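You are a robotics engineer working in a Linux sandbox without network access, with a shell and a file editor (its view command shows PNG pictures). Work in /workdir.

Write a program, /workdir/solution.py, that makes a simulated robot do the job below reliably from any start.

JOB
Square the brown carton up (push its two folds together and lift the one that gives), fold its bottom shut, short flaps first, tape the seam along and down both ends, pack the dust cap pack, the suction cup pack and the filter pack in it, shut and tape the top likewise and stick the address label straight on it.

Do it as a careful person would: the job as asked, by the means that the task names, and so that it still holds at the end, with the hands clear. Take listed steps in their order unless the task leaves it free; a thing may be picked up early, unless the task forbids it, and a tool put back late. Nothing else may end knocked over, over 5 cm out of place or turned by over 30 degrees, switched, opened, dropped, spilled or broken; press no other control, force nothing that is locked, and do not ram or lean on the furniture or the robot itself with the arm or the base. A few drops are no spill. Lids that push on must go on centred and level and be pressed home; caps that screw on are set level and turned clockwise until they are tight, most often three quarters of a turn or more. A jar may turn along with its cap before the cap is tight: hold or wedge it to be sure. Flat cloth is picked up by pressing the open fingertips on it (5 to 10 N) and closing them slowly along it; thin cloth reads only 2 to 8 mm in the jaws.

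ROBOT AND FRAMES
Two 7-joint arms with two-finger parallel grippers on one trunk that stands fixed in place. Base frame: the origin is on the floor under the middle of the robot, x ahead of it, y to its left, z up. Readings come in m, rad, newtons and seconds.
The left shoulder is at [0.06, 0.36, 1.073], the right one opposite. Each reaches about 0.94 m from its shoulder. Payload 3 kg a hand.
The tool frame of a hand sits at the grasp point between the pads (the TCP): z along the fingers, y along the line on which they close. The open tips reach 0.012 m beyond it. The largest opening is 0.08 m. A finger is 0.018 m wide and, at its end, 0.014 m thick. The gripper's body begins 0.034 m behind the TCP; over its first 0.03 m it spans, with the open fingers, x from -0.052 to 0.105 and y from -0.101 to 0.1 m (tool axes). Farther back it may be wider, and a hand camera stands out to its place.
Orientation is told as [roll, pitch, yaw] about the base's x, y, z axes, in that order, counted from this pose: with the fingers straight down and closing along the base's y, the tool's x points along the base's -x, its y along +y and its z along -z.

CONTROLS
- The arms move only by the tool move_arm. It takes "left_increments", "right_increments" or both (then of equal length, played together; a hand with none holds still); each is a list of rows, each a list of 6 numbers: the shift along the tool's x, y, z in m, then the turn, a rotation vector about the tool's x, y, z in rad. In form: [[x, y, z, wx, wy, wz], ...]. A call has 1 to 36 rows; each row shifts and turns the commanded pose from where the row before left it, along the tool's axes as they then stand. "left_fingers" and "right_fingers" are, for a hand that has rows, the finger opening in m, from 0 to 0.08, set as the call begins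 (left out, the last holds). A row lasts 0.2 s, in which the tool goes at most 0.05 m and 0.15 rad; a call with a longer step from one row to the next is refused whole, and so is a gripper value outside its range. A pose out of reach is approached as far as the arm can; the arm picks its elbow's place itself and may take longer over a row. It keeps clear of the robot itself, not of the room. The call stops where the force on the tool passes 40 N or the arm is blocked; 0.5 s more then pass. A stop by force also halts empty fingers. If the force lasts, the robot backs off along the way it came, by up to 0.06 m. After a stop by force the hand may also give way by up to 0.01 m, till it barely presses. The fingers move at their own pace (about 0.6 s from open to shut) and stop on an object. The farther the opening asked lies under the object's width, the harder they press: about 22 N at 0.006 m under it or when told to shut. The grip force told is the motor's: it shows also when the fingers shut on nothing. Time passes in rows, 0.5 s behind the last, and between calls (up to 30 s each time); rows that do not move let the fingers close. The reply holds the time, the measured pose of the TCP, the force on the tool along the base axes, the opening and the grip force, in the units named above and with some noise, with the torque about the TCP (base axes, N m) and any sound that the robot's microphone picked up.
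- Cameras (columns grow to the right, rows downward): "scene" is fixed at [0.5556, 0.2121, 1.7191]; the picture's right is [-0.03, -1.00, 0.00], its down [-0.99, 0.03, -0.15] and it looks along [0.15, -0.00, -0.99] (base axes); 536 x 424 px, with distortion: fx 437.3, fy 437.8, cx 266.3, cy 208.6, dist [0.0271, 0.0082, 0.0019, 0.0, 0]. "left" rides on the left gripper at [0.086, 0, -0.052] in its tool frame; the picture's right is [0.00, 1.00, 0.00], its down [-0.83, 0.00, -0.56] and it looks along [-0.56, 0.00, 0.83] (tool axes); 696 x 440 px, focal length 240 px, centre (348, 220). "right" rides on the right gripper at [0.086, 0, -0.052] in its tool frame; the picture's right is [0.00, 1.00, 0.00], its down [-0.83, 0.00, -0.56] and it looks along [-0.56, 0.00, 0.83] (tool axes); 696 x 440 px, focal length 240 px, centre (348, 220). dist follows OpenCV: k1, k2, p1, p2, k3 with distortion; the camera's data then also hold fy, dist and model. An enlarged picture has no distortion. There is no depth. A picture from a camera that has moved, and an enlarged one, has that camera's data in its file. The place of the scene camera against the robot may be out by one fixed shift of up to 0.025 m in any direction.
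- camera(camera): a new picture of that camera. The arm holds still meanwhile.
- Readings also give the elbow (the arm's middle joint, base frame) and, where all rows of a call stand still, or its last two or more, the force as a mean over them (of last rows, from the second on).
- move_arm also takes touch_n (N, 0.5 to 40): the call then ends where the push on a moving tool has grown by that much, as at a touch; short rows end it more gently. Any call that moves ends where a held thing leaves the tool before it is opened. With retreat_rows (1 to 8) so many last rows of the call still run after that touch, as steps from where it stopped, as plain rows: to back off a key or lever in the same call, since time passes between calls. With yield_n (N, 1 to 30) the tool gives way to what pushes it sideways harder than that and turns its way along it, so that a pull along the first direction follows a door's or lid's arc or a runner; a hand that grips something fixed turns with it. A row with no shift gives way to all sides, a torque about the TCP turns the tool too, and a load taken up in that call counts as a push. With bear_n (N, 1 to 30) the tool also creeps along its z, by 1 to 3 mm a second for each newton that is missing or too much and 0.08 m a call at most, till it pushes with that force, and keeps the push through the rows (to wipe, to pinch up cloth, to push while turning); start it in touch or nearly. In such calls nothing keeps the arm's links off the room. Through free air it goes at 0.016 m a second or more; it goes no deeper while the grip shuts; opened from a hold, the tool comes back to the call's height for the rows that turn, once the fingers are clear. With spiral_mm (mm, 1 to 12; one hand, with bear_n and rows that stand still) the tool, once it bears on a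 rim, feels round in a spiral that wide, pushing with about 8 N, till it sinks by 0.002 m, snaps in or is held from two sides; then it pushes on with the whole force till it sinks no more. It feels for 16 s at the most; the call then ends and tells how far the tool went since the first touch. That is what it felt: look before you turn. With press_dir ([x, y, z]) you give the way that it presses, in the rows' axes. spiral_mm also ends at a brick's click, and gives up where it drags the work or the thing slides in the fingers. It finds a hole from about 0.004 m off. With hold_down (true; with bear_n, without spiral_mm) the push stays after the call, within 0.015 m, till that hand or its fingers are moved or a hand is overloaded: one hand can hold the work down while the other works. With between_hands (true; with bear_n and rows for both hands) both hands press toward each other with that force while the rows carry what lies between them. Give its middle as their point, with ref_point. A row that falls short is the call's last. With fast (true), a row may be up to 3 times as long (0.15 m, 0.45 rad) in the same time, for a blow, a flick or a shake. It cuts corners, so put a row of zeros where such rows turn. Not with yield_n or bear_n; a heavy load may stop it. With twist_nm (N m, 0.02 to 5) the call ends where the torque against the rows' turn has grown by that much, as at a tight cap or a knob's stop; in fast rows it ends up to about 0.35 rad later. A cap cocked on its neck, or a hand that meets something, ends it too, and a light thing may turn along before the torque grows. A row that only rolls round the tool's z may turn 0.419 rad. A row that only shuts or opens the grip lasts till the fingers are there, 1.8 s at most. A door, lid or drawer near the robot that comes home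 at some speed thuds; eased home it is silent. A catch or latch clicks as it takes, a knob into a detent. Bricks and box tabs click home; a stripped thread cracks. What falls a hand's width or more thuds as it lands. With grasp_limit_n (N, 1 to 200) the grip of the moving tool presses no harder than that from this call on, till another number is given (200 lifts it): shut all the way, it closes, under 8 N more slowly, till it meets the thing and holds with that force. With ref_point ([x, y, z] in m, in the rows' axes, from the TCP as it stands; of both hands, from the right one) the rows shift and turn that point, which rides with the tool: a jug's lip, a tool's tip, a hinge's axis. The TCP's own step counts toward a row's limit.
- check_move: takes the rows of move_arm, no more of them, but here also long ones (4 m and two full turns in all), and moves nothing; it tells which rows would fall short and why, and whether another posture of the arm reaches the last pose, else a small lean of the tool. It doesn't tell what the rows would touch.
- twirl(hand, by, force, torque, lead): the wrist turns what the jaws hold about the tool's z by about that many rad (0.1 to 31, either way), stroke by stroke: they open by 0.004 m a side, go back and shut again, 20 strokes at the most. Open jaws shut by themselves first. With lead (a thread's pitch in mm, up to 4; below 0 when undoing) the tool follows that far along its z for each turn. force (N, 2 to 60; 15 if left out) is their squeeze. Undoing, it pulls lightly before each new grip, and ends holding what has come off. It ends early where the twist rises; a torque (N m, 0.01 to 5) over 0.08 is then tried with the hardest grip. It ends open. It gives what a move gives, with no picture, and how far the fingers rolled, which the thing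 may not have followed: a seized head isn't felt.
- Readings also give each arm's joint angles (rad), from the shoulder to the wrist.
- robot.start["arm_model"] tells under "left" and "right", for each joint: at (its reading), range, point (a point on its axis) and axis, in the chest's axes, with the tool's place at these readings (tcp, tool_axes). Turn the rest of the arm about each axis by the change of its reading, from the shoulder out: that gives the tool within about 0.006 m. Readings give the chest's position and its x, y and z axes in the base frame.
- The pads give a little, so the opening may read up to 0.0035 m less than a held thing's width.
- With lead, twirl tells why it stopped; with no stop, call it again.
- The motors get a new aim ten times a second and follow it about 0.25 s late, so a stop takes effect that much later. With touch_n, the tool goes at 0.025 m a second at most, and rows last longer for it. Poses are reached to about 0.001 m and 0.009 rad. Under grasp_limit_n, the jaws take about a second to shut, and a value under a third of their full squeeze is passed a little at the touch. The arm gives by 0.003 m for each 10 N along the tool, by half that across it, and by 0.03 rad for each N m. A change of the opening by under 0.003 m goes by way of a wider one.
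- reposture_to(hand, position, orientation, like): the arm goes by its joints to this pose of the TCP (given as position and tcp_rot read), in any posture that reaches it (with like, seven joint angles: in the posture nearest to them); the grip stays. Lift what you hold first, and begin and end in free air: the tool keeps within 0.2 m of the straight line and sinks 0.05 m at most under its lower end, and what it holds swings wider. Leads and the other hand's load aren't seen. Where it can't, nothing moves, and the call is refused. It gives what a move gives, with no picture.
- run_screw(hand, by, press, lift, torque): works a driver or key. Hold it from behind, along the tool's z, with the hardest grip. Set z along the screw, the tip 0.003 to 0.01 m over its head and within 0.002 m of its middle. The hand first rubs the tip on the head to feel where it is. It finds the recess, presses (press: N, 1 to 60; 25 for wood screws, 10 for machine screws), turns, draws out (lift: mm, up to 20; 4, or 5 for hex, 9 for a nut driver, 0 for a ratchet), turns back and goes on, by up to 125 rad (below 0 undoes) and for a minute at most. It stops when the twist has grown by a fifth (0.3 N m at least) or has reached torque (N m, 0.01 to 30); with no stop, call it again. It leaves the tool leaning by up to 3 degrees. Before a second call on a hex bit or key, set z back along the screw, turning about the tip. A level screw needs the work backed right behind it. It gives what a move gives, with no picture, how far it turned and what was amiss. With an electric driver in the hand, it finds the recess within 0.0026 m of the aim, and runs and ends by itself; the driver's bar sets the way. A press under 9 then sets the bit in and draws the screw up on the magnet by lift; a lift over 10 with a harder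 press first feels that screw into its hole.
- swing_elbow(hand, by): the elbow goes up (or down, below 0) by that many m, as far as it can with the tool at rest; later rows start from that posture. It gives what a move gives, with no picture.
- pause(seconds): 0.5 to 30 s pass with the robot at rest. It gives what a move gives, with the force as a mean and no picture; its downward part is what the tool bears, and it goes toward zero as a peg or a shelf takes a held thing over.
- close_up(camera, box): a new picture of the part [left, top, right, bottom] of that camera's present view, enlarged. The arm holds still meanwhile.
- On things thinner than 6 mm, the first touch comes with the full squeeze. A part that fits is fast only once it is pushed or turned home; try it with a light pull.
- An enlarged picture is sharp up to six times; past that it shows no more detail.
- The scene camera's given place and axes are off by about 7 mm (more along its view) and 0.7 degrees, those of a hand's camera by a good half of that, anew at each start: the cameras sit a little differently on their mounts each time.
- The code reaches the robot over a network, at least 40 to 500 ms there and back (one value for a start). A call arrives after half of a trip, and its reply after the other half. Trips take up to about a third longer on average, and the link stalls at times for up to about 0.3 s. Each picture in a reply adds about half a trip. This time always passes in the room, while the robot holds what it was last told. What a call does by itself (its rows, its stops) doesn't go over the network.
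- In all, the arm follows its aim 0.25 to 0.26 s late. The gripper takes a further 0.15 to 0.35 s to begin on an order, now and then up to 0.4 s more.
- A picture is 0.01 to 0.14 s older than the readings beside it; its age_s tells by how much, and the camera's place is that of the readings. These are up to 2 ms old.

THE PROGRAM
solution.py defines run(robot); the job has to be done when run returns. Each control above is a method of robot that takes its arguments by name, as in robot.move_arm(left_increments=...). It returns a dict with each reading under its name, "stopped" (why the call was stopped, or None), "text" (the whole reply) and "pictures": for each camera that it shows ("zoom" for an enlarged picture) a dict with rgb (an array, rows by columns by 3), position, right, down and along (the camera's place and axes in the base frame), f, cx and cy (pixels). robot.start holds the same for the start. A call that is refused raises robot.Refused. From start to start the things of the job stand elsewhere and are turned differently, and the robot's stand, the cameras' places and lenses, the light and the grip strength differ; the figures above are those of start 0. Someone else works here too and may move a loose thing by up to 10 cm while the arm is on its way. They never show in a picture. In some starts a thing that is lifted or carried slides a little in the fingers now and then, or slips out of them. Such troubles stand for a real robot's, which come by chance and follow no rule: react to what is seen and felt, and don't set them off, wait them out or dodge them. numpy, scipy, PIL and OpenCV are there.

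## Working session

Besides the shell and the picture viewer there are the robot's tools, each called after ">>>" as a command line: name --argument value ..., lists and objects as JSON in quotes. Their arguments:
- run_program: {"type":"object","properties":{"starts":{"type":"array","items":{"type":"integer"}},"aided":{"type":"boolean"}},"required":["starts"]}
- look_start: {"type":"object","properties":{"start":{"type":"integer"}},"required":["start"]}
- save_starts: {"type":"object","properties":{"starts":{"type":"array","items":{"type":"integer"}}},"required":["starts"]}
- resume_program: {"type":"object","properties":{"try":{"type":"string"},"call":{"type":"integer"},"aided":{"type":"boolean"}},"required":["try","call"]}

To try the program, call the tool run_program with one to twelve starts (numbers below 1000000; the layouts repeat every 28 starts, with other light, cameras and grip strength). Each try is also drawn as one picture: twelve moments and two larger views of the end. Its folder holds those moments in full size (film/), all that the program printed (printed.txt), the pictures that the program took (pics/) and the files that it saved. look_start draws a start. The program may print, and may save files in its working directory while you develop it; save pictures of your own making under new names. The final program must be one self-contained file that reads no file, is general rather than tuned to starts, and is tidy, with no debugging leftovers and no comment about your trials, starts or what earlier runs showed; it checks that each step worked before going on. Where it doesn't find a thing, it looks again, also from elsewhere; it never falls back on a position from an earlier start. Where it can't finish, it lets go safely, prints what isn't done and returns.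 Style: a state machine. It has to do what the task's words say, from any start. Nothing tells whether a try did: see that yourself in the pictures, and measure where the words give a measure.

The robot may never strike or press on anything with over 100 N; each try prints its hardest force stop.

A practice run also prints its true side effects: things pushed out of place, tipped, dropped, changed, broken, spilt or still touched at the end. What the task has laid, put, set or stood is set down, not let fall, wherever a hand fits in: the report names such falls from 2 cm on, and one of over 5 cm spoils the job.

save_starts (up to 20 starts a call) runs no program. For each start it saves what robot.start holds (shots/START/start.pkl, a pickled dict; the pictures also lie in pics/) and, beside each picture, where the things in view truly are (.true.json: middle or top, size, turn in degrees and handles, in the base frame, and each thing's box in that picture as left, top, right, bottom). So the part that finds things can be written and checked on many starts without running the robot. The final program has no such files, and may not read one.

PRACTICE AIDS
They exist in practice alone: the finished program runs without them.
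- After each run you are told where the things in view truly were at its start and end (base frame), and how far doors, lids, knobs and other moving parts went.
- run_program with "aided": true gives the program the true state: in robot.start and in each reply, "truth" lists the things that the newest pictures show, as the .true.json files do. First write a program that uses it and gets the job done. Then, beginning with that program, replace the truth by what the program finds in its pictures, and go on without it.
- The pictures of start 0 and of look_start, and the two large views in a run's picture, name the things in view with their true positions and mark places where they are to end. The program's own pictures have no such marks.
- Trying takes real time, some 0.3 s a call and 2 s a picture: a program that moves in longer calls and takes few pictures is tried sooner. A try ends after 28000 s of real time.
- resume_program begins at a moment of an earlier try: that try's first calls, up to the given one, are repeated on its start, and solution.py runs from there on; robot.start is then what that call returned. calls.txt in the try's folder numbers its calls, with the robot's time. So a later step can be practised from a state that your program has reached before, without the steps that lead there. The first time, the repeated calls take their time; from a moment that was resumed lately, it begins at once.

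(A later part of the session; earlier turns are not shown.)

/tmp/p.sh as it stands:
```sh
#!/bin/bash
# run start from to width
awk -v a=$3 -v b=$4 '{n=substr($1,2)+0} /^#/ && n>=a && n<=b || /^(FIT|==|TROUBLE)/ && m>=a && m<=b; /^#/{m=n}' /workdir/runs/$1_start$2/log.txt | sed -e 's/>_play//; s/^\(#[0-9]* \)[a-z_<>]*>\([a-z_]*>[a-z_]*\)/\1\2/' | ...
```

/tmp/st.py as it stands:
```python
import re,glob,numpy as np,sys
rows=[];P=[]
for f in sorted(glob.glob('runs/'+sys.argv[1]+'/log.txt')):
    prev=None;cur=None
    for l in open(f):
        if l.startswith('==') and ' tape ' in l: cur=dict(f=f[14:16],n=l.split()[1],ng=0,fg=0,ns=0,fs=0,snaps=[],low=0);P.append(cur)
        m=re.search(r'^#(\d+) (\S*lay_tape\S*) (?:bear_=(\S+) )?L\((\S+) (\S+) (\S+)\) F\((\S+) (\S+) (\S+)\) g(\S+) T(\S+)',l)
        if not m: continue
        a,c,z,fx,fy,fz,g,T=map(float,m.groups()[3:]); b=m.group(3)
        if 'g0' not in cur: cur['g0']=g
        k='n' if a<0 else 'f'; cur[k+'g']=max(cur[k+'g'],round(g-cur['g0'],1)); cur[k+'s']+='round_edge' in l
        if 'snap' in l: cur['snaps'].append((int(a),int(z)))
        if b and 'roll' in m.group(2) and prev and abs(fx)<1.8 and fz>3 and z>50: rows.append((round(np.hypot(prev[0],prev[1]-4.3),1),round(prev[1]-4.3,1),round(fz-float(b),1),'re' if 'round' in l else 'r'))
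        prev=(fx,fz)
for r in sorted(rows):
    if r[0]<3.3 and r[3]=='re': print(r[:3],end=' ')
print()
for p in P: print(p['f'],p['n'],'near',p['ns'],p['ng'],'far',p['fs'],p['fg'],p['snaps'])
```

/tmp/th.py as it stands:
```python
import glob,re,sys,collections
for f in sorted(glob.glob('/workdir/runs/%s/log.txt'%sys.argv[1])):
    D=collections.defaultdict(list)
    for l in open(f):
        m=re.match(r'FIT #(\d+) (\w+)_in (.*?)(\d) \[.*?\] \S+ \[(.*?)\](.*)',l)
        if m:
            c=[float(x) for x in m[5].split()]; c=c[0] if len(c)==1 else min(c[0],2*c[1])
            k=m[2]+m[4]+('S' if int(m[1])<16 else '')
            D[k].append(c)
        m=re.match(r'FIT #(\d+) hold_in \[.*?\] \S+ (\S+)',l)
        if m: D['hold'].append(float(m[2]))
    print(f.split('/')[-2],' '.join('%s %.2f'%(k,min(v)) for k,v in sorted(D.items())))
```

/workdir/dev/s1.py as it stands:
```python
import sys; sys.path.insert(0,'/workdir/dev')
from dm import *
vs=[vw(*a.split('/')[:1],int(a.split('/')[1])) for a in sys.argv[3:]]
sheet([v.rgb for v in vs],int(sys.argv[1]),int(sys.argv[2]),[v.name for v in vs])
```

```bash
cd /workdir; /tmp/p.sh 087 43 408 621 165 | grep -v -E "ease|camera|travel|shut_left|cover_short|shut_right|fold_short_fl|take_seam" | sed 's/ R(4[0-9] .*g[45][0-9].[0-9]//; s/{.*}//; s/cpu [0-9.]* //' | cut -c1-150
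```

```text
#409 look>reposture reposture_to
FIT #410 gun_in  1 [0.655 0.551] 34.1 [0.26] guess [-78. -71.  45.] err [-40.4  16.5  -1.9]
FIT #412 gun_in  1 [0.661 0.555] 35.0 [0.31] guess [-72. -67.  46.] err [-33.8  20.7  -1. ]
#414 look>reposture reposture_to
FIT #415 gun_in  1 [0.661 0.556] 35.8 [0.3] guess [0. 1. 1.] err [-33.6  21.6  -0.2]
#416 fetch_gun>grip_gun L(192 259 29) F(-1.1 -0.2 0.1) g42.0
#417 fetch_gun>grip_gun touch=8 L(189 258 -20) F(-0.0 0.5 0.5) g42.0
#418 grip_gun>grip L(188 258 -19) F(-0.0 -0.7 0.1) g21.8
#419 fetch_gun>raise_gun L(372 220 8) F(-0.3 0.9 -0.8) g22.2 T0.33
#420 fetch_gun>raise_gun L(103 318 188) F(-0.2 -0.3 0.3) g22.2 T0.31
#421 fetch_gun>raise_gun L(0 249 110) F(-1.2 -0.1 -0.4) g22.2 T0.12
FIT #422 handle_in [-0.1  0.   3.7] -15.1  true [-19.1 -36.4  -2.2] -15.0
== #422 tape t=1050 real=1571
#423 tape>lay_tape L(-146 -5 3) F(0.1 0.2 0.1) g22.2 T0.30
#424 tape>lay_tape L(-129 -8 5) F(0.1 0.3 -0.2) g22.2 T0.30
#425 lay_tape>roll bear_=6 L(-103 -5 5) F(-1.3 0.1 0.8) g22.2 T0.39
#426 lay_tape>leave L(-125 -5 4) F(-0.4 -0.0 1.0) g22.2 T0.26
#427 lay_tape>leave L(49 214 131) F(0.0 -1.3 0.0) g22.2 T0.09
TROUBLE #427 tape the roller does not meet the near wall
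#428 recover>let_go pause L(49 214 131) F(-0.0 0.2 0.3) g22.2 T0.07
#429 recover>let_go L(50 214 222) F(-0.5 -0.3 1.0) g22.2 T0.12
#430 let_go>put_gun_down L(394 173 222) F(-0.3 -0.8 1.0) g22.2 T0.22
#431 let_go>put_gun_down L(389 162 200) F(0.0 0.4 0.2) g22.2 T0.15
FIT #432 handle_in [-3.7  0.   3.2] -14.9  true [-19.4 -36.5  -1.4] -14.8
#433 let_go>put_gun_down L(391 167 7) F(0.5 1.4 6.4) g0.0 T-0.01 STOP stopped in row 5 (left hand): the force on the tool passed i
#434 recover>let_go pause
#435 recover>let_go L(288 307 65) F(1.3 -0.2 0.0) g12.2
#436 recover>let_go R(41 -27 101) F(0.2 0.3 -0.8) g62.4 
== #442 check_tape t=1102 real=1667
FIT #445 carton_in  2 [0.586 0.167] 31.8 [0.18] guess [-35. -32.  -1.] left flap out 0.174 skew -0.4 err [-39.7 -22.5  -1.7]
FIT #445 carton_in  2 [0.625 0.19 ] 33.3 [0.33] guess [ 5. -9.  1.] ajar 0.101 skew -2.4 err [-0.4  0.7 -0.3]
FIT #445 carton_in  2 [0.625 0.189] 33.4 [0.23] guess [ 5. -9.  1.] shut 0.101 skew -2.5 err [-0.7  0.4 -0.1]
== #451 shut_again t=1123 real=1694
FIT #454 carton_in  2 [0.587 0.167] 33.7 [0.21] guess [-38. -23.   0.] left flap out 0.174 skew 3.5 err [-38.4 -22.5   0.1]
FIT #454 carton_in  2 [0.625 0.19 ] 33.7 [0.33] guess [0. 0. 0.] ajar 0.101 skew -2.6 err [-0.4  0.9  0.1]
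FIT #454 carton_in  2 [0.625 0.19 ] 33.6 [0.23] guess [-0.  0.  0.] shut 0.101 skew -2.4 err [-0.7  0.7  0. ]
FIT #457 carton_in  2 [0.625 0.19 ] 33.8 [0.34] guess [-0. -0.  0.] ajar 0.101 skew -2.4 err [-0.8  0.5  0.2]
#460 shut_again R(47 -45 106) F(1.0 0.3 0.7) g2.2
== #460 fold_right t=1144 real=1723
== #464 fold_left t=1152 real=1736
== #471 fetch_gun t=1172 real=1770
#472 fetch_gun bear_=13
FIT #474 carton_in  1 [0.621 0.194] 34.1 [0.31] guess [-4.  5.  0.] shut 0.101 skew -1.9 err [-2.4  0.6  0.2]
#476 look>reposture reposture_to
FIT #477 gun_in  1 [0.676 0.638] 7.9 [0.22] guess [ 15.  82. -28.] err [-17.8  33.7   1.9]
FIT #479 gun_in  1 [0.676 0.636] 6.7 [0.28] guess [ 14.  81. -29.] err [-18.1  32.3   0.7]
FIT #481 gun_in  1 [0.684 0.349] 33.9 [0.1] guess [  22. -207.   -2.] err [ -10.1 -255.4   27.9]
FIT #483 gun_in  1 [0.672 0.637] 4.9 [0.27] guess [ 10.  82. -31.] err [-22.3  33.4  -1.1]
#485 look>reposture reposture_to
FIT #486 gun_in  1 [0.676 0.638] 6.0 [0.3] guess [ 1.  2. -1.] err [-17.6  34.   -0. ]
#487 fetch_gun>grip_gun L(253 337 27) F(-0.1 0.8 1.0) g41.8
#488 fetch_gun>grip_gun touch=8 L(253 337 -10) F(0.5 -0.5 -0.5) g41.8
TROUBLE #488 fetch_gun something is in the way of the fingers
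#489 recover>let_go L(258 335 36) F(-0.4 0.7 -0.7) g53.7
== #492 fetch_gun t=1213 real=1864
#493 fetch_gun bear_=13
FIT #495 carton_in  1 [0.62  0.195] 34.3 [0.3] guess [-1.  0.  0.] shut 0.101 skew -1.8 err [-2.7  1.   0.2]
#497 look>reposture reposture_to
FIT #498 gun_in  1 [0.679 0.639] 6.5 [0.3] guess [2. 1. 1.] err [-17.2  33.7  -0.5]
#499 fetch_gun>grip_gun L(257 333 27) F(0.7 0.5 0.1) g41.9 R(50 -11 64) F(-1.9 -1.9 14.1) g50.0
#500 fetch_gun>grip_gun touch=8 L(257 335 -17) F(-1.1 0.2 0.0) g41.9
#501 grip_gun>grip L(257 335 -17) F(0.2 -0.2 0.1) g21.9
#502 fetch_gun>raise_gun L(391 206 7) F(0.1 -0.9 -0.3) g21.9 T0.23
#503 fetch_gun>raise_gun L(148 311 234) F(0.4 -0.4 0.1) g21.9 T0.33
#504 fetch_gun>raise_gun L(0 252 109) F(0.6 0.0 -0.3) g21.9 T0.15
FIT #505 handle_in [-16.3   0.    2.1] -15.2  true [-19.1 -36.9   0.8] -15.3
TROUBLE #505 fetch_gun the tape gun has slipped in the fingers
#506 recover>let_go pause L(0 252 109) F(0.1 0.2 0.2) g21.9 T0.12
#507 recover>let_go L(2 252 226) F(0.6 0.5 1.5) g21.9 T0.15
#508 let_go>put_gun_down L(398 152 195) F(0.2 1.0 0.4) g21.9 T0.18
FIT #509 handle_in [-20.3  -0.    1.2] -15.2  true [-18.2 -37.    1. ] -15.0
#510 let_go>put_gun_down L(382 168 2) F(0.4 0.6 0.6) g21.9 T0.19
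#511 let_go>put_gun_down touch=6 L(382 167 -25) F(0.3 -0.6 2.4) g21.9 T0.08
#512 put_gun_down>grip L(382 167 -25) F(-0.2 0.2 4.5) g42.1 T-0.03
#513 let_go>put_gun_down L(385 165 124) F(-0.6 0.7 3.5) g42.1 T0.04
#514 recover>let_go L(286 309 183) F(-0.0 0.5 -0.3) g53.8
== #517 fetch_gun t=1273 real=2027
#518 fetch_gun bear_=13
FIT #520 carton_in  1 [0.62  0.194] 33.9 [0.31] guess [-0. -0. -0.] shut 0.101 skew -2.1 err [-2.8  0.8 -0.2]
#522 look>reposture reposture_to R(50 -10 64) F(-0.8 -0.9 14.6) g50.2
FIT #523 gun_in  1 [0.728 0.621] -10.7 [0.29] guess [-5. -1. -0.] err [ 6.  35.  -0.7]
#524 fetch_gun>grip_gun L(288 307 28) F(0.1 0.3 0.5) g42.0 R(50 -10 64) F(-2.4 -0.1 13.6) g50.2
#525 fetch_gun>grip_gun touch=8 L(288 306 18) F(-0.6 0.3 1.6) g41.8 R(50 -10 64) F(-1.3 0.0 12.9) g50.2
TROUBLE #525 fetch_gun something is in the way of the fingers
#526 recover>let_go L(291 303 61) F(-0.5 0.6 0.5) g53.9 R(50 -10 64) F(-1.5 -0.8 13.1) g50.2
== #529 fetch_gun t=1295 real=2067
#530 fetch_gun bear_=13
FIT #532 carton_in  1 [0.62  0.194] 34.2 [0.31] guess [0. 0. 0.] shut 0.101 skew -2.0 err [-2.1  0.8  0.3]
#534 look>reposture reposture_to
FIT #535 gun_in  1 [0.715 0.624] -11.0 [0.3] guess [-12.   3.  -0.] err [-7.5 37.3 -0. ]
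FIT #537 gun_in  1 [0.714 0.622] -9.7 [0.25] guess [-14.   1.   1.] err [-8.8 35.1  1.3]
FIT #539 gun_in  1 [0.738 0.401] 39.3 [0.03] guess [  10. -220.   50.] err [  14.7 -185.6   50.3]
FIT #541 gun_in  1 [0.715 0.623] -12.0 [0.29] guess [-13.   2.  -1.] err [-7.9 36.4 -1. ]
#543 look>reposture reposture_to
FIT #544 gun_in  1 [0.728 0.622] -10.9 [0.29] guess [13. -2.  1.] err [ 5.1 34.6  0.1]
FIT #546 gun_in  1 [0.714 0.622] -9.7 [0.25] guess [-1. -1.  2.] err [-8.9 35.3  1.3]
FIT #548 gun_in  1 [0.67  0.424] 27.2 [0.03] guess [ -45. -200.   39.] err [ -52.7 -163.3   38.2]
FIT #550 gun_in  1 [0.715 0.623] -11.6 [0.29] guess [0. 0. 0.] err [-7.6 36.4 -0.6]
#552 look>reposture reposture_to R(50 -10 64) F(-1.4 -1.2 13.7) g49.8
FIT #553 gun_in  1 [0.716 0.624] -10.7 [0.3] guess [1. 1. 1.] err [-6.6 37.4  0.3]
#554 fetch_gun>grip_gun L(281 311 28) F(0.2 -0.6 0.6) g41.8 R(50 -10 64) F(-3.1 -1.5 14.2) g49.8
#555 fetch_gun>grip_gun touch=8 L(282 317 -17) F(-1.5 0.5 1.3) g42.2 R(50 -10 64) F(-0.8 -0.5 12.9) g49.8
#556 grip_gun>grip L(281 317 -17) F(-0.4 0.7 1.1) g21.9 R(50 -10 64) F(-1.0 -0.5 12.9) g49.8
#557 fetch_gun>raise_gun L(373 153 8) F(-0.5 1.0 -0.2) g21.9 T0.18 R(50 -10 64) F(-0.6 -2.0 13.4) g49.8
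#558 fetch_gun>raise_gun L(162 293 254) F(0.4 -0.5 -0.5) g21.9 T0.36 R(50 -10 64) F(-0.7 0.1 13.8) g49.8
#559 fetch_gun>raise_gun L(1 250 108) F(0.6 0.3 0.0) g21.9 T0.14 R(50 -10 64) F(-0.8 -0.5 12.8) g49.8
FIT #560 handle_in [0.5 0.  6.7] -16.5  true [-19.2 -36.2  -0.1] -16.6
== #560 tape t=1362 real=2227
#561 tape>lay_tape L(-146 -8 4) F(-0.4 -0.3 -0.0) g21.9 T0.26 R(50 -10 64) F(1.2 -1.0 12.8) g49.5
#562 tape>lay_tape L(-127 -9 4) F(0.4 -0.1 0.0) g21.9 T0.29 R(50 -10 64) F(0.7 -1.7 13.7) g49.5
#563 lay_tape>roll bear_=6 L(-104 -9 1) F(-1.9 -0.1 0.4) g21.9 T0.65 R(50 -10 64) F(1.2 -0.9 12.8) g49.5
#564 lay_tape>leave L(-126 -8 0) F(0.4 0.2 0.7) g21.9 T0.30 R(50 -10 64) F(1.8 -1.0 12.3) g49.5
#565 lay_tape>leave L(53 212 131) F(0.2 -0.1 0.5) g21.9 T0.17 R(50 -9 64) F(1.2 -1.2 11.6) g49.5
TROUBLE #565 tape the roller does not meet the near wall
#566 recover>let_go pause L(53 212 131) F(0.0 0.0 0.2) g21.9 T0.06 R(50 -9 64) F(0.4 -1.1 12.9) g49.5
#567 recover>let_go L(51 213 222) F(-0.8 0.6 0.1) g21.9 T0.11 R(50 -9 64) F(0.3 -1.7 12.5) g49.5
#568 let_go>put_gun_down L(402 165 225) F(1.4 -0.4 1.0) g21.9 T0.22 R(50 -9 64) F(0.5 -0.6 13.2) g49.5
#569 let_go>put_gun_down L(399 154 199) F(0.2 0.2 0.3) g21.9 T0.16 R(50 -9 64) F(-1.2 -1.0 13.2) g49.6
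FIT #570 handle_in [-2.7 -0.   5.7] -16.5  true [-20.  -36.6  -0. ] -17.0
#571 let_go>put_gun_down L(397 154 -3) F(-0.3 0.3 1.0) g21.9 T0.15 R(50 -9 64) F(1.0 1.0 13.7) g49.6
#572 let_go>put_gun_down touch=6 L(396 154 -29) F(0.2 -0.0 0.4) g21.9 T0.15 R(50 -9 64) F(0.0 1.3 13.4) g49.6
#573 put_gun_down>grip L(396 154 -30) F(-0.1 0.0 3.7) g41.9 T0.03 R(50 -9 64) F(0.8 0.9 12.9) g49.6
#574 let_go>put_gun_down L(397 156 121) F(-0.0 -0.6 3.4) g41.9 T0.02 R(50 -9 64) F(-0.0 1.0 12.5) g49.6
#575 recover>let_go L(298 298 184) F(0.4 0.2 -0.6) g53.8 R(50 -9 64) F(0.4 0.2 13.0) g49.6
#576 recover>let_go R(40 -26 93) F(-0.6 -0.5 1.0) g61.9 
== #582 check_tape t=1418 real=2365
FIT #585 carton_in  2 [0.589 0.164] 35.5 [0.18] guess [-31. -30.   1.] left flap out 0.174 skew -5.5 err [-30.7 -19.4   0.3]
FIT #585 carton_in  2 [0.619 0.184] 34.9 [0.33] guess [ -1. -10.   1.] ajar 0.101 skew -2.6 err [-0.2  0.8 -0.3]
FIT #585 carton_in  2 [0.619 0.184] 34.8 [0.23] guess [ -1. -10.   1.] shut 0.101 skew -2.6 err [-0.8  0.8 -0.4]
== #591 shut_again t=1437 real=2392
FIT #594 carton_in  2 [0.584 0.161] 35.2 [0.19] guess [-36. -24.   0.] left flap out 0.174 skew -2.4 err [-35.9 -22.8   0. ]
FIT #594 carton_in  2 [0.619 0.184] 35.0 [0.33] guess [-0. -0.  0.] ajar 0.101 skew -2.6 err [-0.5  0.6 -0.2]
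FIT #594 carton_in  2 [0.618 0.184] 34.8 [0.23] guess [-1.  0. -0.] shut 0.101 skew -2.7 err [-1.   0.8 -0.4]
FIT #597 carton_in  2 [0.619 0.184] 35.0 [0.33] guess [-0.  0.  0.] ajar 0.101 skew -2.5 err [-0.8  0.8 -0.2]
#600 shut_again R(48 -45 105) F(0.0 0.0 -0.2) g1.5
== #600 fold_right t=1459 real=2421
== #604 fold_left t=1468 real=2433
== #611 fetch_gun t=1488 real=2468
#612 fetch_gun bear_=13
FIT #614 carton_in  1 [0.616 0.188] 35.4 [0.31] guess [-3.  3.  0.] shut 0.101 skew -2.6 err [-1.5  1.1  0.2]
#616 look>reposture reposture_to
FIT #617 gun_in  1 [0.75  0.617] -11.4 [0.31] guess [17. -5. -1.] err [ 5.5 34.6 -0.4]
FIT #619 gun_in  1 [0.746 0.617] -11.1 [0.25] guess [14. -5. -0.] err [ 2.4 34.8 -0.1]
FIT #621 gun_in  1 [0.674 0.474] 25.8 [0.03] guess [ -58. -148.   37.] err [ -69.6 -107.7   36.8]
```

View /workdir/runs/087_start43/film.png

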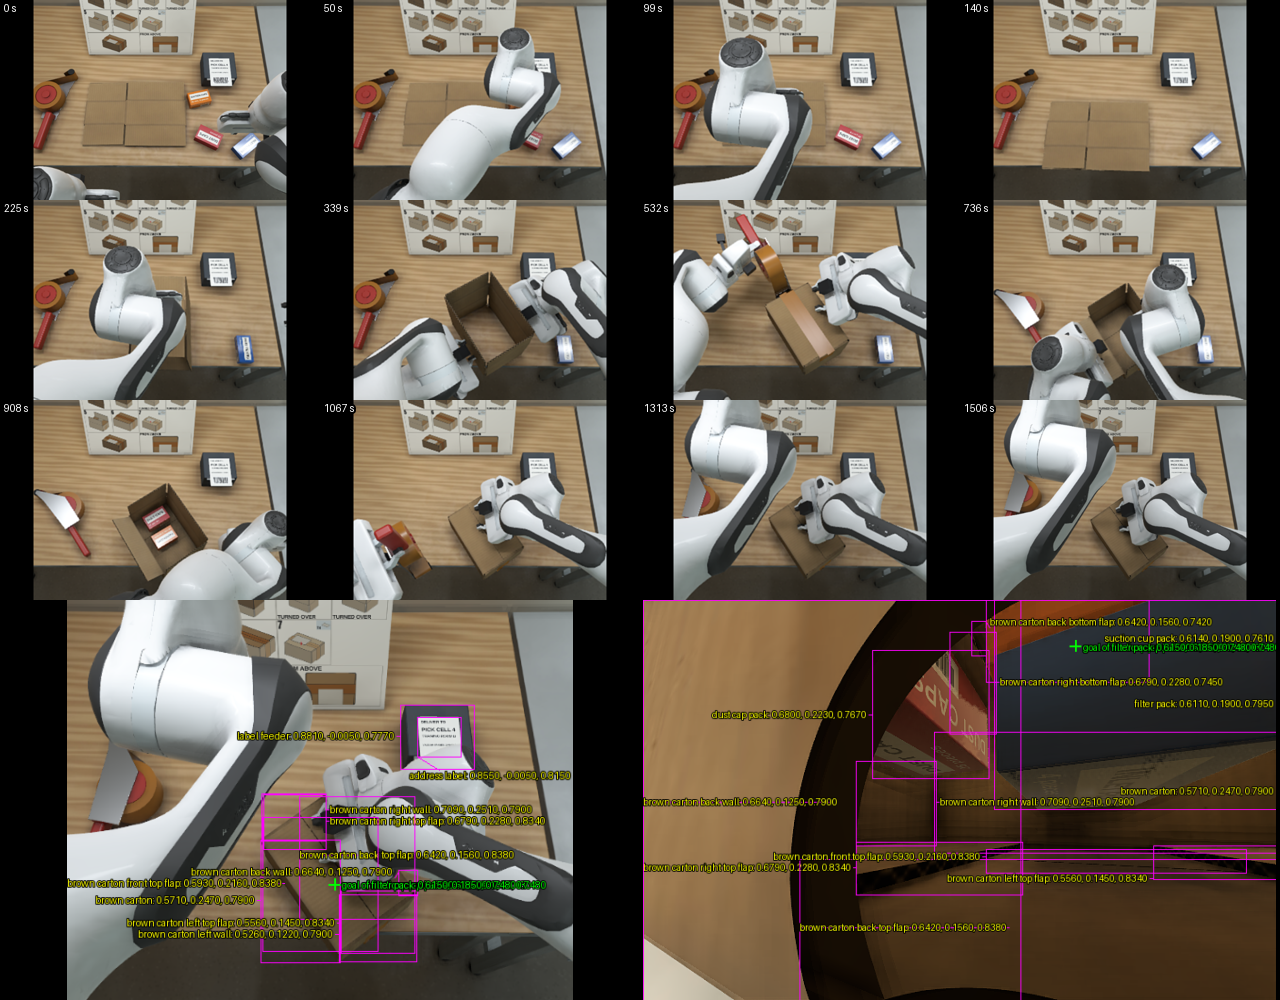

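```bash
cd /workdir; /tmp/p.sh 087 45 436 462 190 | grep -v -E "ease|camera" | sed 's/{.*}//; s/cpu [0-9.]* //'; echo; grep -n "TROUBLE\|^== .*\(tape\|shut_again\)" runs/087_start48/log.txt; python3 /tmp/st.py '087*' | cut -c1-100; python3 /tmp/th.py '087*'
```

```text
#436 missing_tape>travel L(130 -1 110) F(-0.3 0.4 -0.1) g80.0
== #437 take_label_off t=1085 real=1736
#438 look_at>travel L(1 121 210) F(0.1 -0.1 0.1) g80.0 R(-5 -120 211) F(0.1 -1.0 -0.6) g79.8
FIT #440 carton_in  2 [0.627 0.199] 33.1 [0.19] guess [ 0. -0.  0.] shut 0.101 skew 1.5 err [ 0.3 -0.   0.9]
#441 withdraw>travel L(108 361 309) F(0.7 -0.6 -0.3) g80.0
#442 look>travel R(-11 -282 102) F(0.3 -0.3 -0.8) g56.1
FIT #443 label_in  1 [ 0.85  -0.011] 24.8 [0.44] guess [ 4. -2.  1.] err [-1.1 -2.  -0.2]
#444 take_label_off>take_label R(-8 -285 49) F(-0.6 -0.1 0.2) g56.1 REACH (row 2: joint 6 at its end (1 is at the shoulder); short by 0.007 m and 0.0 rad)
#445 take_label_off>take_label R(-8 -287 46) F(0.3 -0.2 -0.3) g56.1 REACH (row 1: joint 6 at its end (1 is at the shoulder); short by 0.005 m and 0.0 rad)
#446 take_label_off>take_label R(31 -292 42) F(0.9 0.5 -0.3) g56.1
#447 take_label>grip R(28 -291 42) F(-4.4 0.4 0.1) g6.4 STOP stopped in row 1 (right hand): the force on the tool passed its limit 
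TROUBLE #447 take_label_off stopped in row 1 (right hand): the force on the tool passed its limit at 40 N (the readings are from after the stop); the commanded pose is now the measured one
#448 recover>let_go R(5 -289 73) F(-0.5 -0.4 0.7) g18.8
#449 withdraw>travel L(107 361 310) F(0.2 0.2 -0.1) g80.0
#452 withdraw>travel R(-476 -404 310) F(0.2 -0.1 -0.1) g18.8
== #454 stick_label t=1116 real=1779
#455 stick_label>grip R(-475 -406 309) F(0.1 0.0 0.1) g0.2
#456 label_hold>travel R(-73 -26 175) F(-0.3 -1.1 -0.5) g0.2
#457 label_hold>travel L(70 -28 249) F(0.8 0.2 0.4) g80.0
FIT #458 hold_in [ 9.1  0.  20.7] 6.2 0.15 true [0.272 0.056 0.204] -66.0
#459 stick_label>label_hold L(71 72 248) F(-0.6 0.3 -0.1) g80.0
== #459 take_label_off t=1129 real=1796
#460 look_at>travel L(-1 121 211) F(0.4 -1.1 0.0) g80.0 R(-5 -120 210) F(-0.7 -0.2 0.4) g79.7
FIT #462 carton_in  2 [0.626 0.2  ] 33.0 [0.2] guess [-0.  0. -0.] shut 0.101 skew 1.5 err [-0.1  0.3  0.8]

212:== #172 tape t=433 real=658
264:== #221 check_tape t=561 real=878
279:== #232 shut_again t=589 real=924
322:== #264 tape t=669 real=1081
365:== #304 check_tape t=781 real=1321
564:== #473 tape t=1210 real=1915
611:== #517 check_tape t=1330 real=2179
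(np.float64(0.2), -0.1, 0.3) (np.float64(0.3), 0.2, 2.2) (np.float64(0.7), 0.0, 3.7) (np.float64(0.8
31 #173 near 5 0.9 far 8 0.5 [(123, 5)]
31 #381 near 4 3.5 far 7 0.1 [(122, 4)]
34 #162 near 6 3.3 far 8 0 [(126, 5)]
34 #385 near 5 1.2 far 10 0.2 [(125, 5)]
38 #141 near 5 0 far 9 0 [(126, 6)]
38 #386 near 6 0 far 8 0 [(124, 5)]
39 #150 near 5 0.2 far 10 0.1 [(127, 5)]
39 #372 near 6 0.8 far 12 0 [(-128, 1), (-128, 44), (128, 5)]
41 #162 near 4 3.1 far 7 0.1 [(124, 5)]
41 #366 near 6 1.7 far 7 0 [(122, 5)]
42 #166 near 5 0 far 8 0 [(126, 5)]
42 #388 near 3 0.3 far 7 0.1 [(127, 5)]
43 #181 near 5 0.2 far 9 0 [(127, 5)]
43 #422 near 0 0 far 0 0 []
43 #560 near 0 0 far 0 0 []
44 #162 near 6 0.4 far 13 2.7 [(121, 6)]
44 #422 near 5 2.1 far 8 0.1 [(123, 6)]
45 #161 near 6 0 far 8 0 [(125, 5)]
45 #383 near 6 0 far 9 0 [(126, 5)]
47 #170 near 5 0.6 far 8 0.1 [(124, 5)]
47 #391 near 4 0.7 far 7 0.3 [(123, 4)]
48 #172 near 7 2.7 far 15 3.0 [(119, 8)]
48 #264 near 7 4.7 far 6 0.5 [(120, 8)]
48 #473 near 6 2.4 far 11 1.3 [(122, 7)]
5/ #203 near 5 0 far 10 0 [(128, 5)]
5/ #432 near 5 0.1 far 10 0 [(126, 5)]
087_start31 carton1 0.36 carton2 0.16 flat1 0.32 flat2S 0.32 gun1 0.67 gun1S 0.59 hold 0.37 label1 0.49 label1S 0.48 label2 0.44 pack1 0.30 pack3S 0.44
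087_start34 carton1 0.25 carton2 0.17 flat1 0.30 flat2S 0.27 gun1 0.65 gun1S 0.57 hold 0.33 label1 0.45 label1S 0.48 label2 0.47 pack1 0.28 pack3S 0.45
087_start38 carton1 0.33 carton2 0.17 flat1 0.31 flat2S 0.28 gun1 0.68 gun1S 0.60 hold 0.35 label1 0.51 label1S 0.49 label2 0.54 pack1 0.39 pack2 0.27 pack3S 0.48
087_start39 carton1 0.29 carton2 0.16 flat1 0.30 flat2S 0.20 gun1 0.66 gun1S 0.59 hold 0.37 label1 0.43 label1S 0.41 label2 0.44 pack1 0.38 pack3S 0.37
087_start41 carton1 0.24 carton2 0.17 flat1 0.28 flat2S 0.28 gun1 0.65 gun1S 0.59 hold 0.33 label1 0.50 label1S 0.49 label2 0.50 pack1 0.33 pack3S 0.46
087_start42 carton1 0.26 carton2 0.17 flat1 0.29 flat2S 0.31 gun1 0.65 gun1S 0.55 hold 0.34 label1 0.43 label1S 0.48 label2 0.53 pack1 0.32 pack2 0.47 pack3S 0.46
087_start43 carton1 0.30 carton2 0.18 flat1 0.30 flat2S 0.24 gun1 0.03 gun1S 0.57 label1S 0.55 pack1 0.29 pack2 0.25 pack3S 0.43
087_start44 carton1 0.29 carton2 0.16 flat1 0.29 flat2S 0.30 gun1 0.65 gun1S 0.56 hold 0.36 label1 0.43 label1S 0.46 label2 0.46 pack1 0.38 pack2 0.12 pack3S 0.40
087_start45 carton1 0.34 carton2 0.16 flat1 0.31 flat2S 0.25 gun1 0.68 gun1S 0.59 hold 0.15 label1 0.44 label1S 0.44 label2 0.41 pack1 0.36 pack3S 0.43
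087_start47 carton1 0.24 carton2 0.18 flat1 0.28 flat2S 0.30 gun1 0.66 gun1S 0.56 hold 0.36 label1 0.46 label1S 0.50 label2 0.51 pack1 0.36 pack3S 0.34
087_start48 carton1 0.22 carton2 0.16 flat1 0.30 flat2S 0.33 gun1 0.65 gun1S 0.60 hold 0.35 label1 0.52 label1S 0.53 label2 0.40 pack1 0.39 pack3S 0.38
087_start5 carton1 0.33 carton2 0.17 flat1 0.32 flat2S 0.31 gun1 0.60 gun1S 0.54 hold 0.33 label1 0.53 label1S 0.54 label2 0.51 pack1 0.25 pack2 0.45 pack3S 0.52
```

```bash
cd /workdir; /tmp/p.sh 087 45 463 472 190 | grep -v -E "ease|camera" | sed 's/{.*}//; s/cpu [0-9.]* //'; grep -E "^#(44[2-7]|46[4-9]) " runs/087_start45/joints.txt | cut -d' ' -f1,12-; for s in 31 34 38 42 48; do grep -E "take_label_off>take_label" runs/087_start$s/joints.txt | head -2| tail -1 | cut -d' ' -f1,12-; done;  /tmp/p.sh 087 48 172 232 175 | grep -v -E "ease|camera|travel" | sed 's/ R(4[0-9] .*g[45][0-9].[0-9]//; s/{.*}//; s/cpu [0-9.]* //'; python3 dev/s1.py 3 464 087s48/229 087s48/231 087s48/226 087s48/312 087s48/314 087s45/443
```

```text
#463 withdraw>travel L(107 359 307) F(0.3 -0.7 -0.2) g80.0
#464 look>travel R(-10 -287 103) F(-0.1 0.7 0.7) g55.8
FIT #465 label_in  1 [ 0.853 -0.011] 24.1 [0.45] guess [ 3. -0. -1.] err [-1.3 -2.1  0.1]
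#466 take_label_off>take_label R(-7 -288 42) F(0.5 -0.5 0.4) g55.8
#467 take_label_off>take_label R(34 -293 42) F(-0.2 -0.3 0.3) g55.8
#468 take_label>grip R(34 -293 42) F(-0.9 0.2 0.2) g0.5
#469 take_label_off>take_label R(-55 -280 127) F(-0.8 0.5 0.3) g0.5
== #469 stick_label t=1155 real=1840
#470 stick_label>grip R(-55 -280 127) F(-0.3 -0.1 0.0) g0.5
#471 label_hold>travel R(-74 -28 172) F(0.2 -1.1 -0.1) g0.5
#472 label_hold>travel L(71 -28 252) F(-0.5 0.5 0.5) g80.0
#442 r 0.51 0.88 -0.15 1.75 -0.14 -0.54 -1.35 1.21
#443 r 0.51 0.88 -0.15 1.75 -0.14 -0.54 -1.35 1.21
#444 r 0.35 1.01 0.09 1.66 0.03 -0.57 -1.67 1.17
#445 r 0.35 1.02 0.09 1.66 0.02 -0.57 -1.67 1.17
#446 r 0.35 1.12 0.09 1.45 -0.0 -0.47 -1.66 1.14
#447 r 0.35 1.11 0.09 1.47 -0.01 -0.48 -1.66 1.14
#464 r -0.35 1.07 0.89 1.53 -2.53 0.33 0.22 1.18
#465 r -0.35 1.07 0.89 1.53 -2.53 0.33 0.22 1.18
#466 r -0.32 1.21 0.88 1.46 -2.66 0.36 0.27 1.13
#467 r -0.2 1.3 0.83 1.21 -2.53 0.27 0.15 1.11
#468 r -0.2 1.3 0.83 1.21 -2.54 0.27 0.15 1.1
#469 r -0.47 0.93 0.95 1.75 -2.57 0.38 0.32 1.22
#438 r 0.89 1.1 -0.72 1.32 -1.93 0.04 1.14 1.16
#447 r 0.95 1.35 -0.92 1.22 -0.68 -0.14 0.11 1.1
#446 r 0.93 1.34 -0.86 1.17 -0.62 -0.08 0.01 1.09
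#446 r 0.79 1.28 -0.54 0.97 -0.83 0.58 0.22 1.1
#536 r 0.9 1.1 -0.72 1.4 -1.38 0.16 0.7 1.16
FIT #172 handle_in [-3.1 -0.   1.4] -11.2  true [-4.  -1.9  0. ] -11.8
== #172 tape t=433 real=658
#173 tape>lay_tape L(-150 4 7) F(-0.2 0.1 0.1) g21.7 T0.12 R(38 -11 64) F(-2.1 -1.4 12.9) g49.8
#174 tape>lay_tape L(-131 3 6) F(-0.3 -0.1 -1.3) g21.7 T0.10 R(38 -11 64) F(-2.2 -2.2 13.1) g49.8
#175 lay_tape>roll bear_=4.8 L(-128 5 5) F(-3.9 0.2 0.3) g21.7 T0.64 R(39 -11 64) F(-0.7 -1.2 12.0) g49.8 heard: rip
#176 lay_tape>roll bear_=4.8 L(-126 5 47) F(-3.8 -0.2 0.3) g22.3 T0.56 R(39 -11 64) F(0.3 -0.7 11.4) g49.8 heard: rip
#177 round_edge>roll bear_=4.8 L(-126 5 51) F(-4.8 0.2 0.8) g22.3 T0.65 R(39 -11 64) F(0.2 -1.4 12.0) g49.8
#178 round_edge>roll bear_=5.29 L(-124 3 57) F(-4.7 0.3 3.0) g22.3 T0.36 R(39 -11 64) F(0.4 -1.6 12.2) g49.7 heard: rip
#179 round_edge>roll bear_=5.92 L(-120 5 60) F(-4.9 0.6 4.2) g22.3 T0.16 R(39 -11 64) F(0.8 -1.3 12.2) g49.8
#180 round_edge>roll bear_=6.2 L(-119 5 60) F(-6.2 -0.1 4.1) g22.3 T0.50 R(39 -11 64) F(1.5 -1.2 12.3) g49.8
#181 round_edge>roll bear_=5.97 L(-118 4 62) F(-6.5 0.1 3.4) g22.3 T0.50 R(39 -11 64) F(1.8 -0.8 13.3) g49.8
#182 round_edge>roll bear_=5.8 L(-107 7 65) F(-0.0 0.3 0.3) g22.0 T0.08 R(39 -11 64) F(0.9 -0.7 13.4) g49.8
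#183 round_edge>roll bear_=6.59 L(-98 3 63) F(-0.5 0.3 7.4) g21.9 T-0.71 R(38 -11 64) F(0.8 -1.0 13.0) g49.7
#184 lay_tape>roll bear_=7.5 L(-97 5 56) F(-0.3 -0.6 10.0) g24.4 T-0.64 R(38 -11 64) F(-0.0 -0.8 13.6) g49.7 heard: rip
#185 lay_tape>move_right_hand_aside L(-97 4 56) F(0.4 -0.0 8.9) g24.4 T-0.60 R(38 -10 81) F(0.1 0.0 -0.8) g49.8
#186 lay_tape>move_right_hand_aside L(-97 4 56) F(-0.4 -0.4 8.4) g24.4 T-0.58 R(38 -73 81) F(-0.4 1.9 0.7) g49.8
#187 lay_tape>move_right_hand_aside L(-97 4 56) F(-0.5 -0.8 7.4) g24.4 T-0.64 R(38 -74 65) F(-0.5 0.1 7.6) g50.1
#188 lay_tape>move_right_hand_aside bear_=14 L(-97 5 56) F(-0.1 -0.2 7.9) g24.4 T-0.68 R(38 -74 64) F(-1.8 -0.4 13.4) g50.1
#189 lay_tape>roll bear_=7.5 L(-31 4 63) F(-0.9 0.6 12.3) g23.8 T-0.20 R(38 -74 64) F(-1.5 -0.3 14.2) g49.9 heard: rip, rip, rip, rip
#190 lay_tape>roll bear_=7.5 L(38 6 63) F(-1.1 -0.5 10.8) g21.7 T0.40 R(38 -75 64) F(-0.9 -0.6 13.5) g49.9 heard: rip, rip
#191 lay_tape>roll bear_=7.5 L(76 5 63) F(-0.0 -0.2 7.3) g21.7 T0.50 R(38 -75 65) F(-1.4 -0.8 13.0) g49.9 heard: rip, rip
#192 lay_tape>roll bear_=7.5 L(103 5 63) F(-0.9 -0.3 4.8) g21.7 T0.45 R(38 -74 65) F(-1.5 -1.1 14.0) g49.9 heard: rip, rip
#193 round_edge>roll bear_=2.79 L(109 5 63) F(-0.2 -0.1 4.2) g21.7 T0.07 R(38 -74 64) F(-1.0 -0.6 14.0) g49.9
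#194 round_edge>roll bear_=3.02 L(113 5 63) F(1.1 -0.1 3.3) g21.7 T0.12 R(38 -74 64) F(-1.0 -0.7 13.9) g49.9
#195 round_edge>roll bear_=2.66 L(114 5 63) F(1.1 0.2 2.2) g21.7 T-0.02 R(39 -74 64) F(-1.5 -0.6 14.4) g50.4
#196 round_edge>roll bear_=5.69 L(111 4 60) F(0.5 0.1 7.0) g22.2 T0.72 R(39 -74 64) F(-1.0 -0.2 14.2) g50.4
#197 round_edge>roll bear_=6.82 L(113 5 56) F(0.7 0.2 6.6) g23.0 T0.78 R(39 -74 64) F(-1.1 -0.3 14.2) g49.8
#198 round_edge>roll bear_=6.71 L(115 5 53) F(0.6 0.1 7.1) g23.2 T0.79 R(39 -74 64) F(-1.3 -0.6 14.0) g49.8
#199 round_edge>roll bear_=6.76 L(118 4 48) F(0.2 0.2 6.8) g23.4 T0.82 R(39 -74 64) F(-0.9 -0.5 14.1) g49.8
#200 round_edge>roll bear_=6.93 L(120 5 46) F(0.7 0.4 7.2) g24.0 T0.86 R(39 -74 64) F(-1.4 -0.2 14.0) g49.8
#201 round_edge>roll bear_=6.76 L(123 5 42) F(0.9 0.5 7.5) g24.3 T0.88 R(39 -75 64) F(-0.9 -0.8 14.3) g49.8
#202 round_edge>roll bear_=6.68 L(126 4 39) F(2.7 0.3 8.2) g24.4 T0.87 R(39 -75 64) F(-1.0 -0.5 14.0) g49.8
#203 round_edge>roll bear_=6.19 L(130 4 37) F(3.3 0.0 7.6) g24.7 T0.82 R(39 -75 64) F(-1.2 -0.8 14.0) g50.0
#204 round_edge>roll bear_=5.97 L(134 5 33) F(5.6 -0.4 6.5) g24.6 T0.44 R(39 -75 64) F(-1.7 -0.7 14.5) g50.0
#205 round_edge>roll bear_=5.27 L(138 5 29) F(5.9 0.0 6.3) g24.6 T0.22 R(39 -75 64) F(-1.7 -0.7 14.4) g50.0
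#206 round_edge>roll bear_=5.19 L(131 4 17) F(-0.1 0.1 -0.0) g23.0 T-0.29 R(39 -75 65) F(-1.4 -0.7 14.2) g50.0 heard: rip
#207 round_edge>roll bear_=4.36 L(123 4 12) F(-0.1 0.3 0.0) g23.0 T-0.38 R(39 -75 64) F(-1.4 -0.6 14.0) g50.0
#208 lay_tape>roll bear_=4 L(123 4 5) F(3.2 -0.5 0.8) g23.0 T-0.55 R(39 -75 64) F(-2.3 -1.3 15.0) g50.0
#209 cut>roll bear_=4 L(121 5 6) F(2.1 0.0 0.2) g23.0 T-0.53 R(39 -75 64) F(-1.4 -0.7 14.4) g50.0
#210 cut>roll bear_=4 L(119 5 6) F(2.0 -0.2 0.2) g23.0 T-0.63 R(39 -75 64) F(-1.2 -0.6 14.3) g50.0
#211 cut>roll bear_=4 L(119 4 8) F(2.2 -0.3 0.6) g23.0 T-0.54 R(39 -75 65) F(-1.3 -0.8 14.4) g50.0 heard: snap
#212 lay_tape>leave L(142 4 9) F(0.1 -0.9 0.1) g23.0 T-0.24 R(39 -75 65) F(-1.6 -0.4 15.0) g50.0
#213 lay_tape>leave L(49 227 132) F(0.5 -0.1 0.0) g21.7 T-0.09 R(39 -75 65) F(-0.9 -0.9 14.2) g49.9
#214 tape>lay_tape L(50 227 133) F(-0.1 0.1 0.2) g21.7 T-0.10 R(38 -73 75) F(-0.0 0.5 -0.4) g49.7
#215 tape>lay_tape L(50 227 132) F(-0.4 0.0 -0.7) g21.7 T-0.09 R(-47 -121 197) F(-1.0 -0.8 0.1) g49.7
== #215 return_gun t=541 real=846
#216 return_gun>put_gun_down L(391 179 125) F(1.0 -0.4 0.1) g21.7 T0.25
FIT #217 handle_in [-3.5  0.   0.4] -10.0  true [-3.8 -1.9  0.4] -10.3
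#218 return_gun>put_gun_down L(388 182 -60) F(-0.3 0.4 -0.5) g21.7 T0.24
#219 return_gun>put_gun_down touch=6 L(387 179 -86) F(0.5 0.3 1.3) g21.7 T0.22
#220 put_gun_down>grip L(387 180 -88) F(-0.2 0.1 3.8) g42.1 T-0.01
#221 return_gun>put_gun_down L(386 182 64) F(-0.6 0.5 3.7) g42.1 T0.02
== #221 check_tape t=561 real=878
FIT #224 carton_in  2 [0.642 0.253] 3.6 [0.16] guess [ 17.  51. -29.] open 0.247 skew -3.6 err [ 12.7  55.2 -28.6]
FIT #224 carton_in  2 [0.633 0.196] 32.9 [0.24] guess [ 8. -6.  1.] ajar 0.174 skew 3.8 err [ 3.9 -1.7  0.7]
FIT #224 carton_in  2 [0.629 0.201] 31.5 [0.2] guess [ 4. -1. -1.] shut 0.174 skew 1.0 err [-0.3  3.4 -0.7]
== #232 shut_again t=589 real=924Traceback (most recent call last):
  File "/workdir/dev/s1.py", line 3, in <module>
    vs=[vw(*a.split('/')[:1],int(a.split('/')[1])) for a in sys.argv[3:]]
        ~~^^^^^^^^^^^^^^^^^^^^^^^^^^^^^^^^^^^^^^^^
  File "/workdir/dev/dm.py", line 69, in vw
    f=glob.glob('/workdir/runs/%s/v%03d.pkl'%(run.replace('s','_start'),n))[0]; d=pickle.load(open(f,'rb'))
      ~~~~~~~~~~~~~~~~~~~~~~~~~~~~~~~~~~~~~~~~~~~~~~~~~~~~~~~~~~~~~~~~~~~~~^^^
IndexError: list index out of range
```

View /workdir/view/a.png

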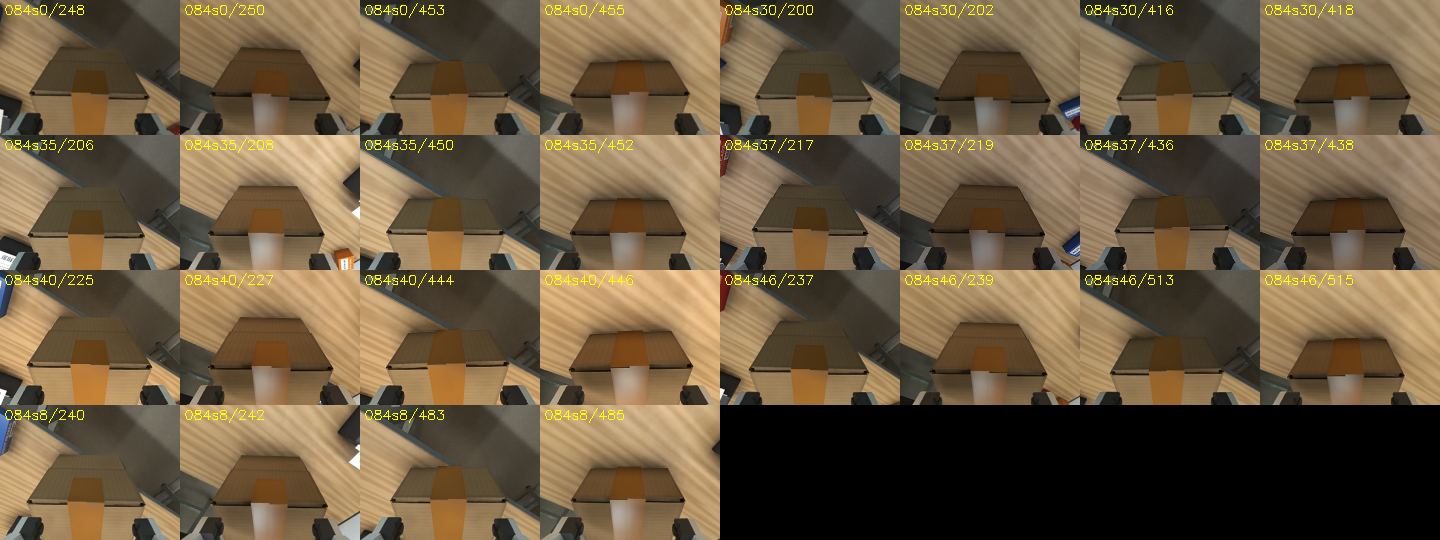

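```bash
cd /workdir; ls; wc -l src/*.py; cat dev/build.sh dev/devmode.sh; cat solution.py | head -30
```

```text
dev
last.sh
pics
runs
shots
solution.py
src
start0
view
  322 src/a0_core.py
   58 src/b1_things.py
  142 src/b2_edges.py
  169 src/b3_find.py
  131 src/b4_sight.py
  290 src/c0_moves.py
  196 src/c1_tools.py
  227 src/d0_packs.py
  316 src/e0_job.py
 1851 total
#!/bin/bash
cat /workdir/src/[a-y]*.py > /workdir/solution.py; python3 -m py_compile /workdir/solution.py && wc -l /workdir/solution.py
#!/bin/bash
printf "import sys; sys.path.insert(0,'/workdir/dev')\nfrom dv import *\ndef run(robot): Dev(robot).play()\n" > /workdir/solution.py
import sys; sys.path.insert(0,'/workdir/dev')
from dv import *
def run(robot): Dev(robot).play()
```

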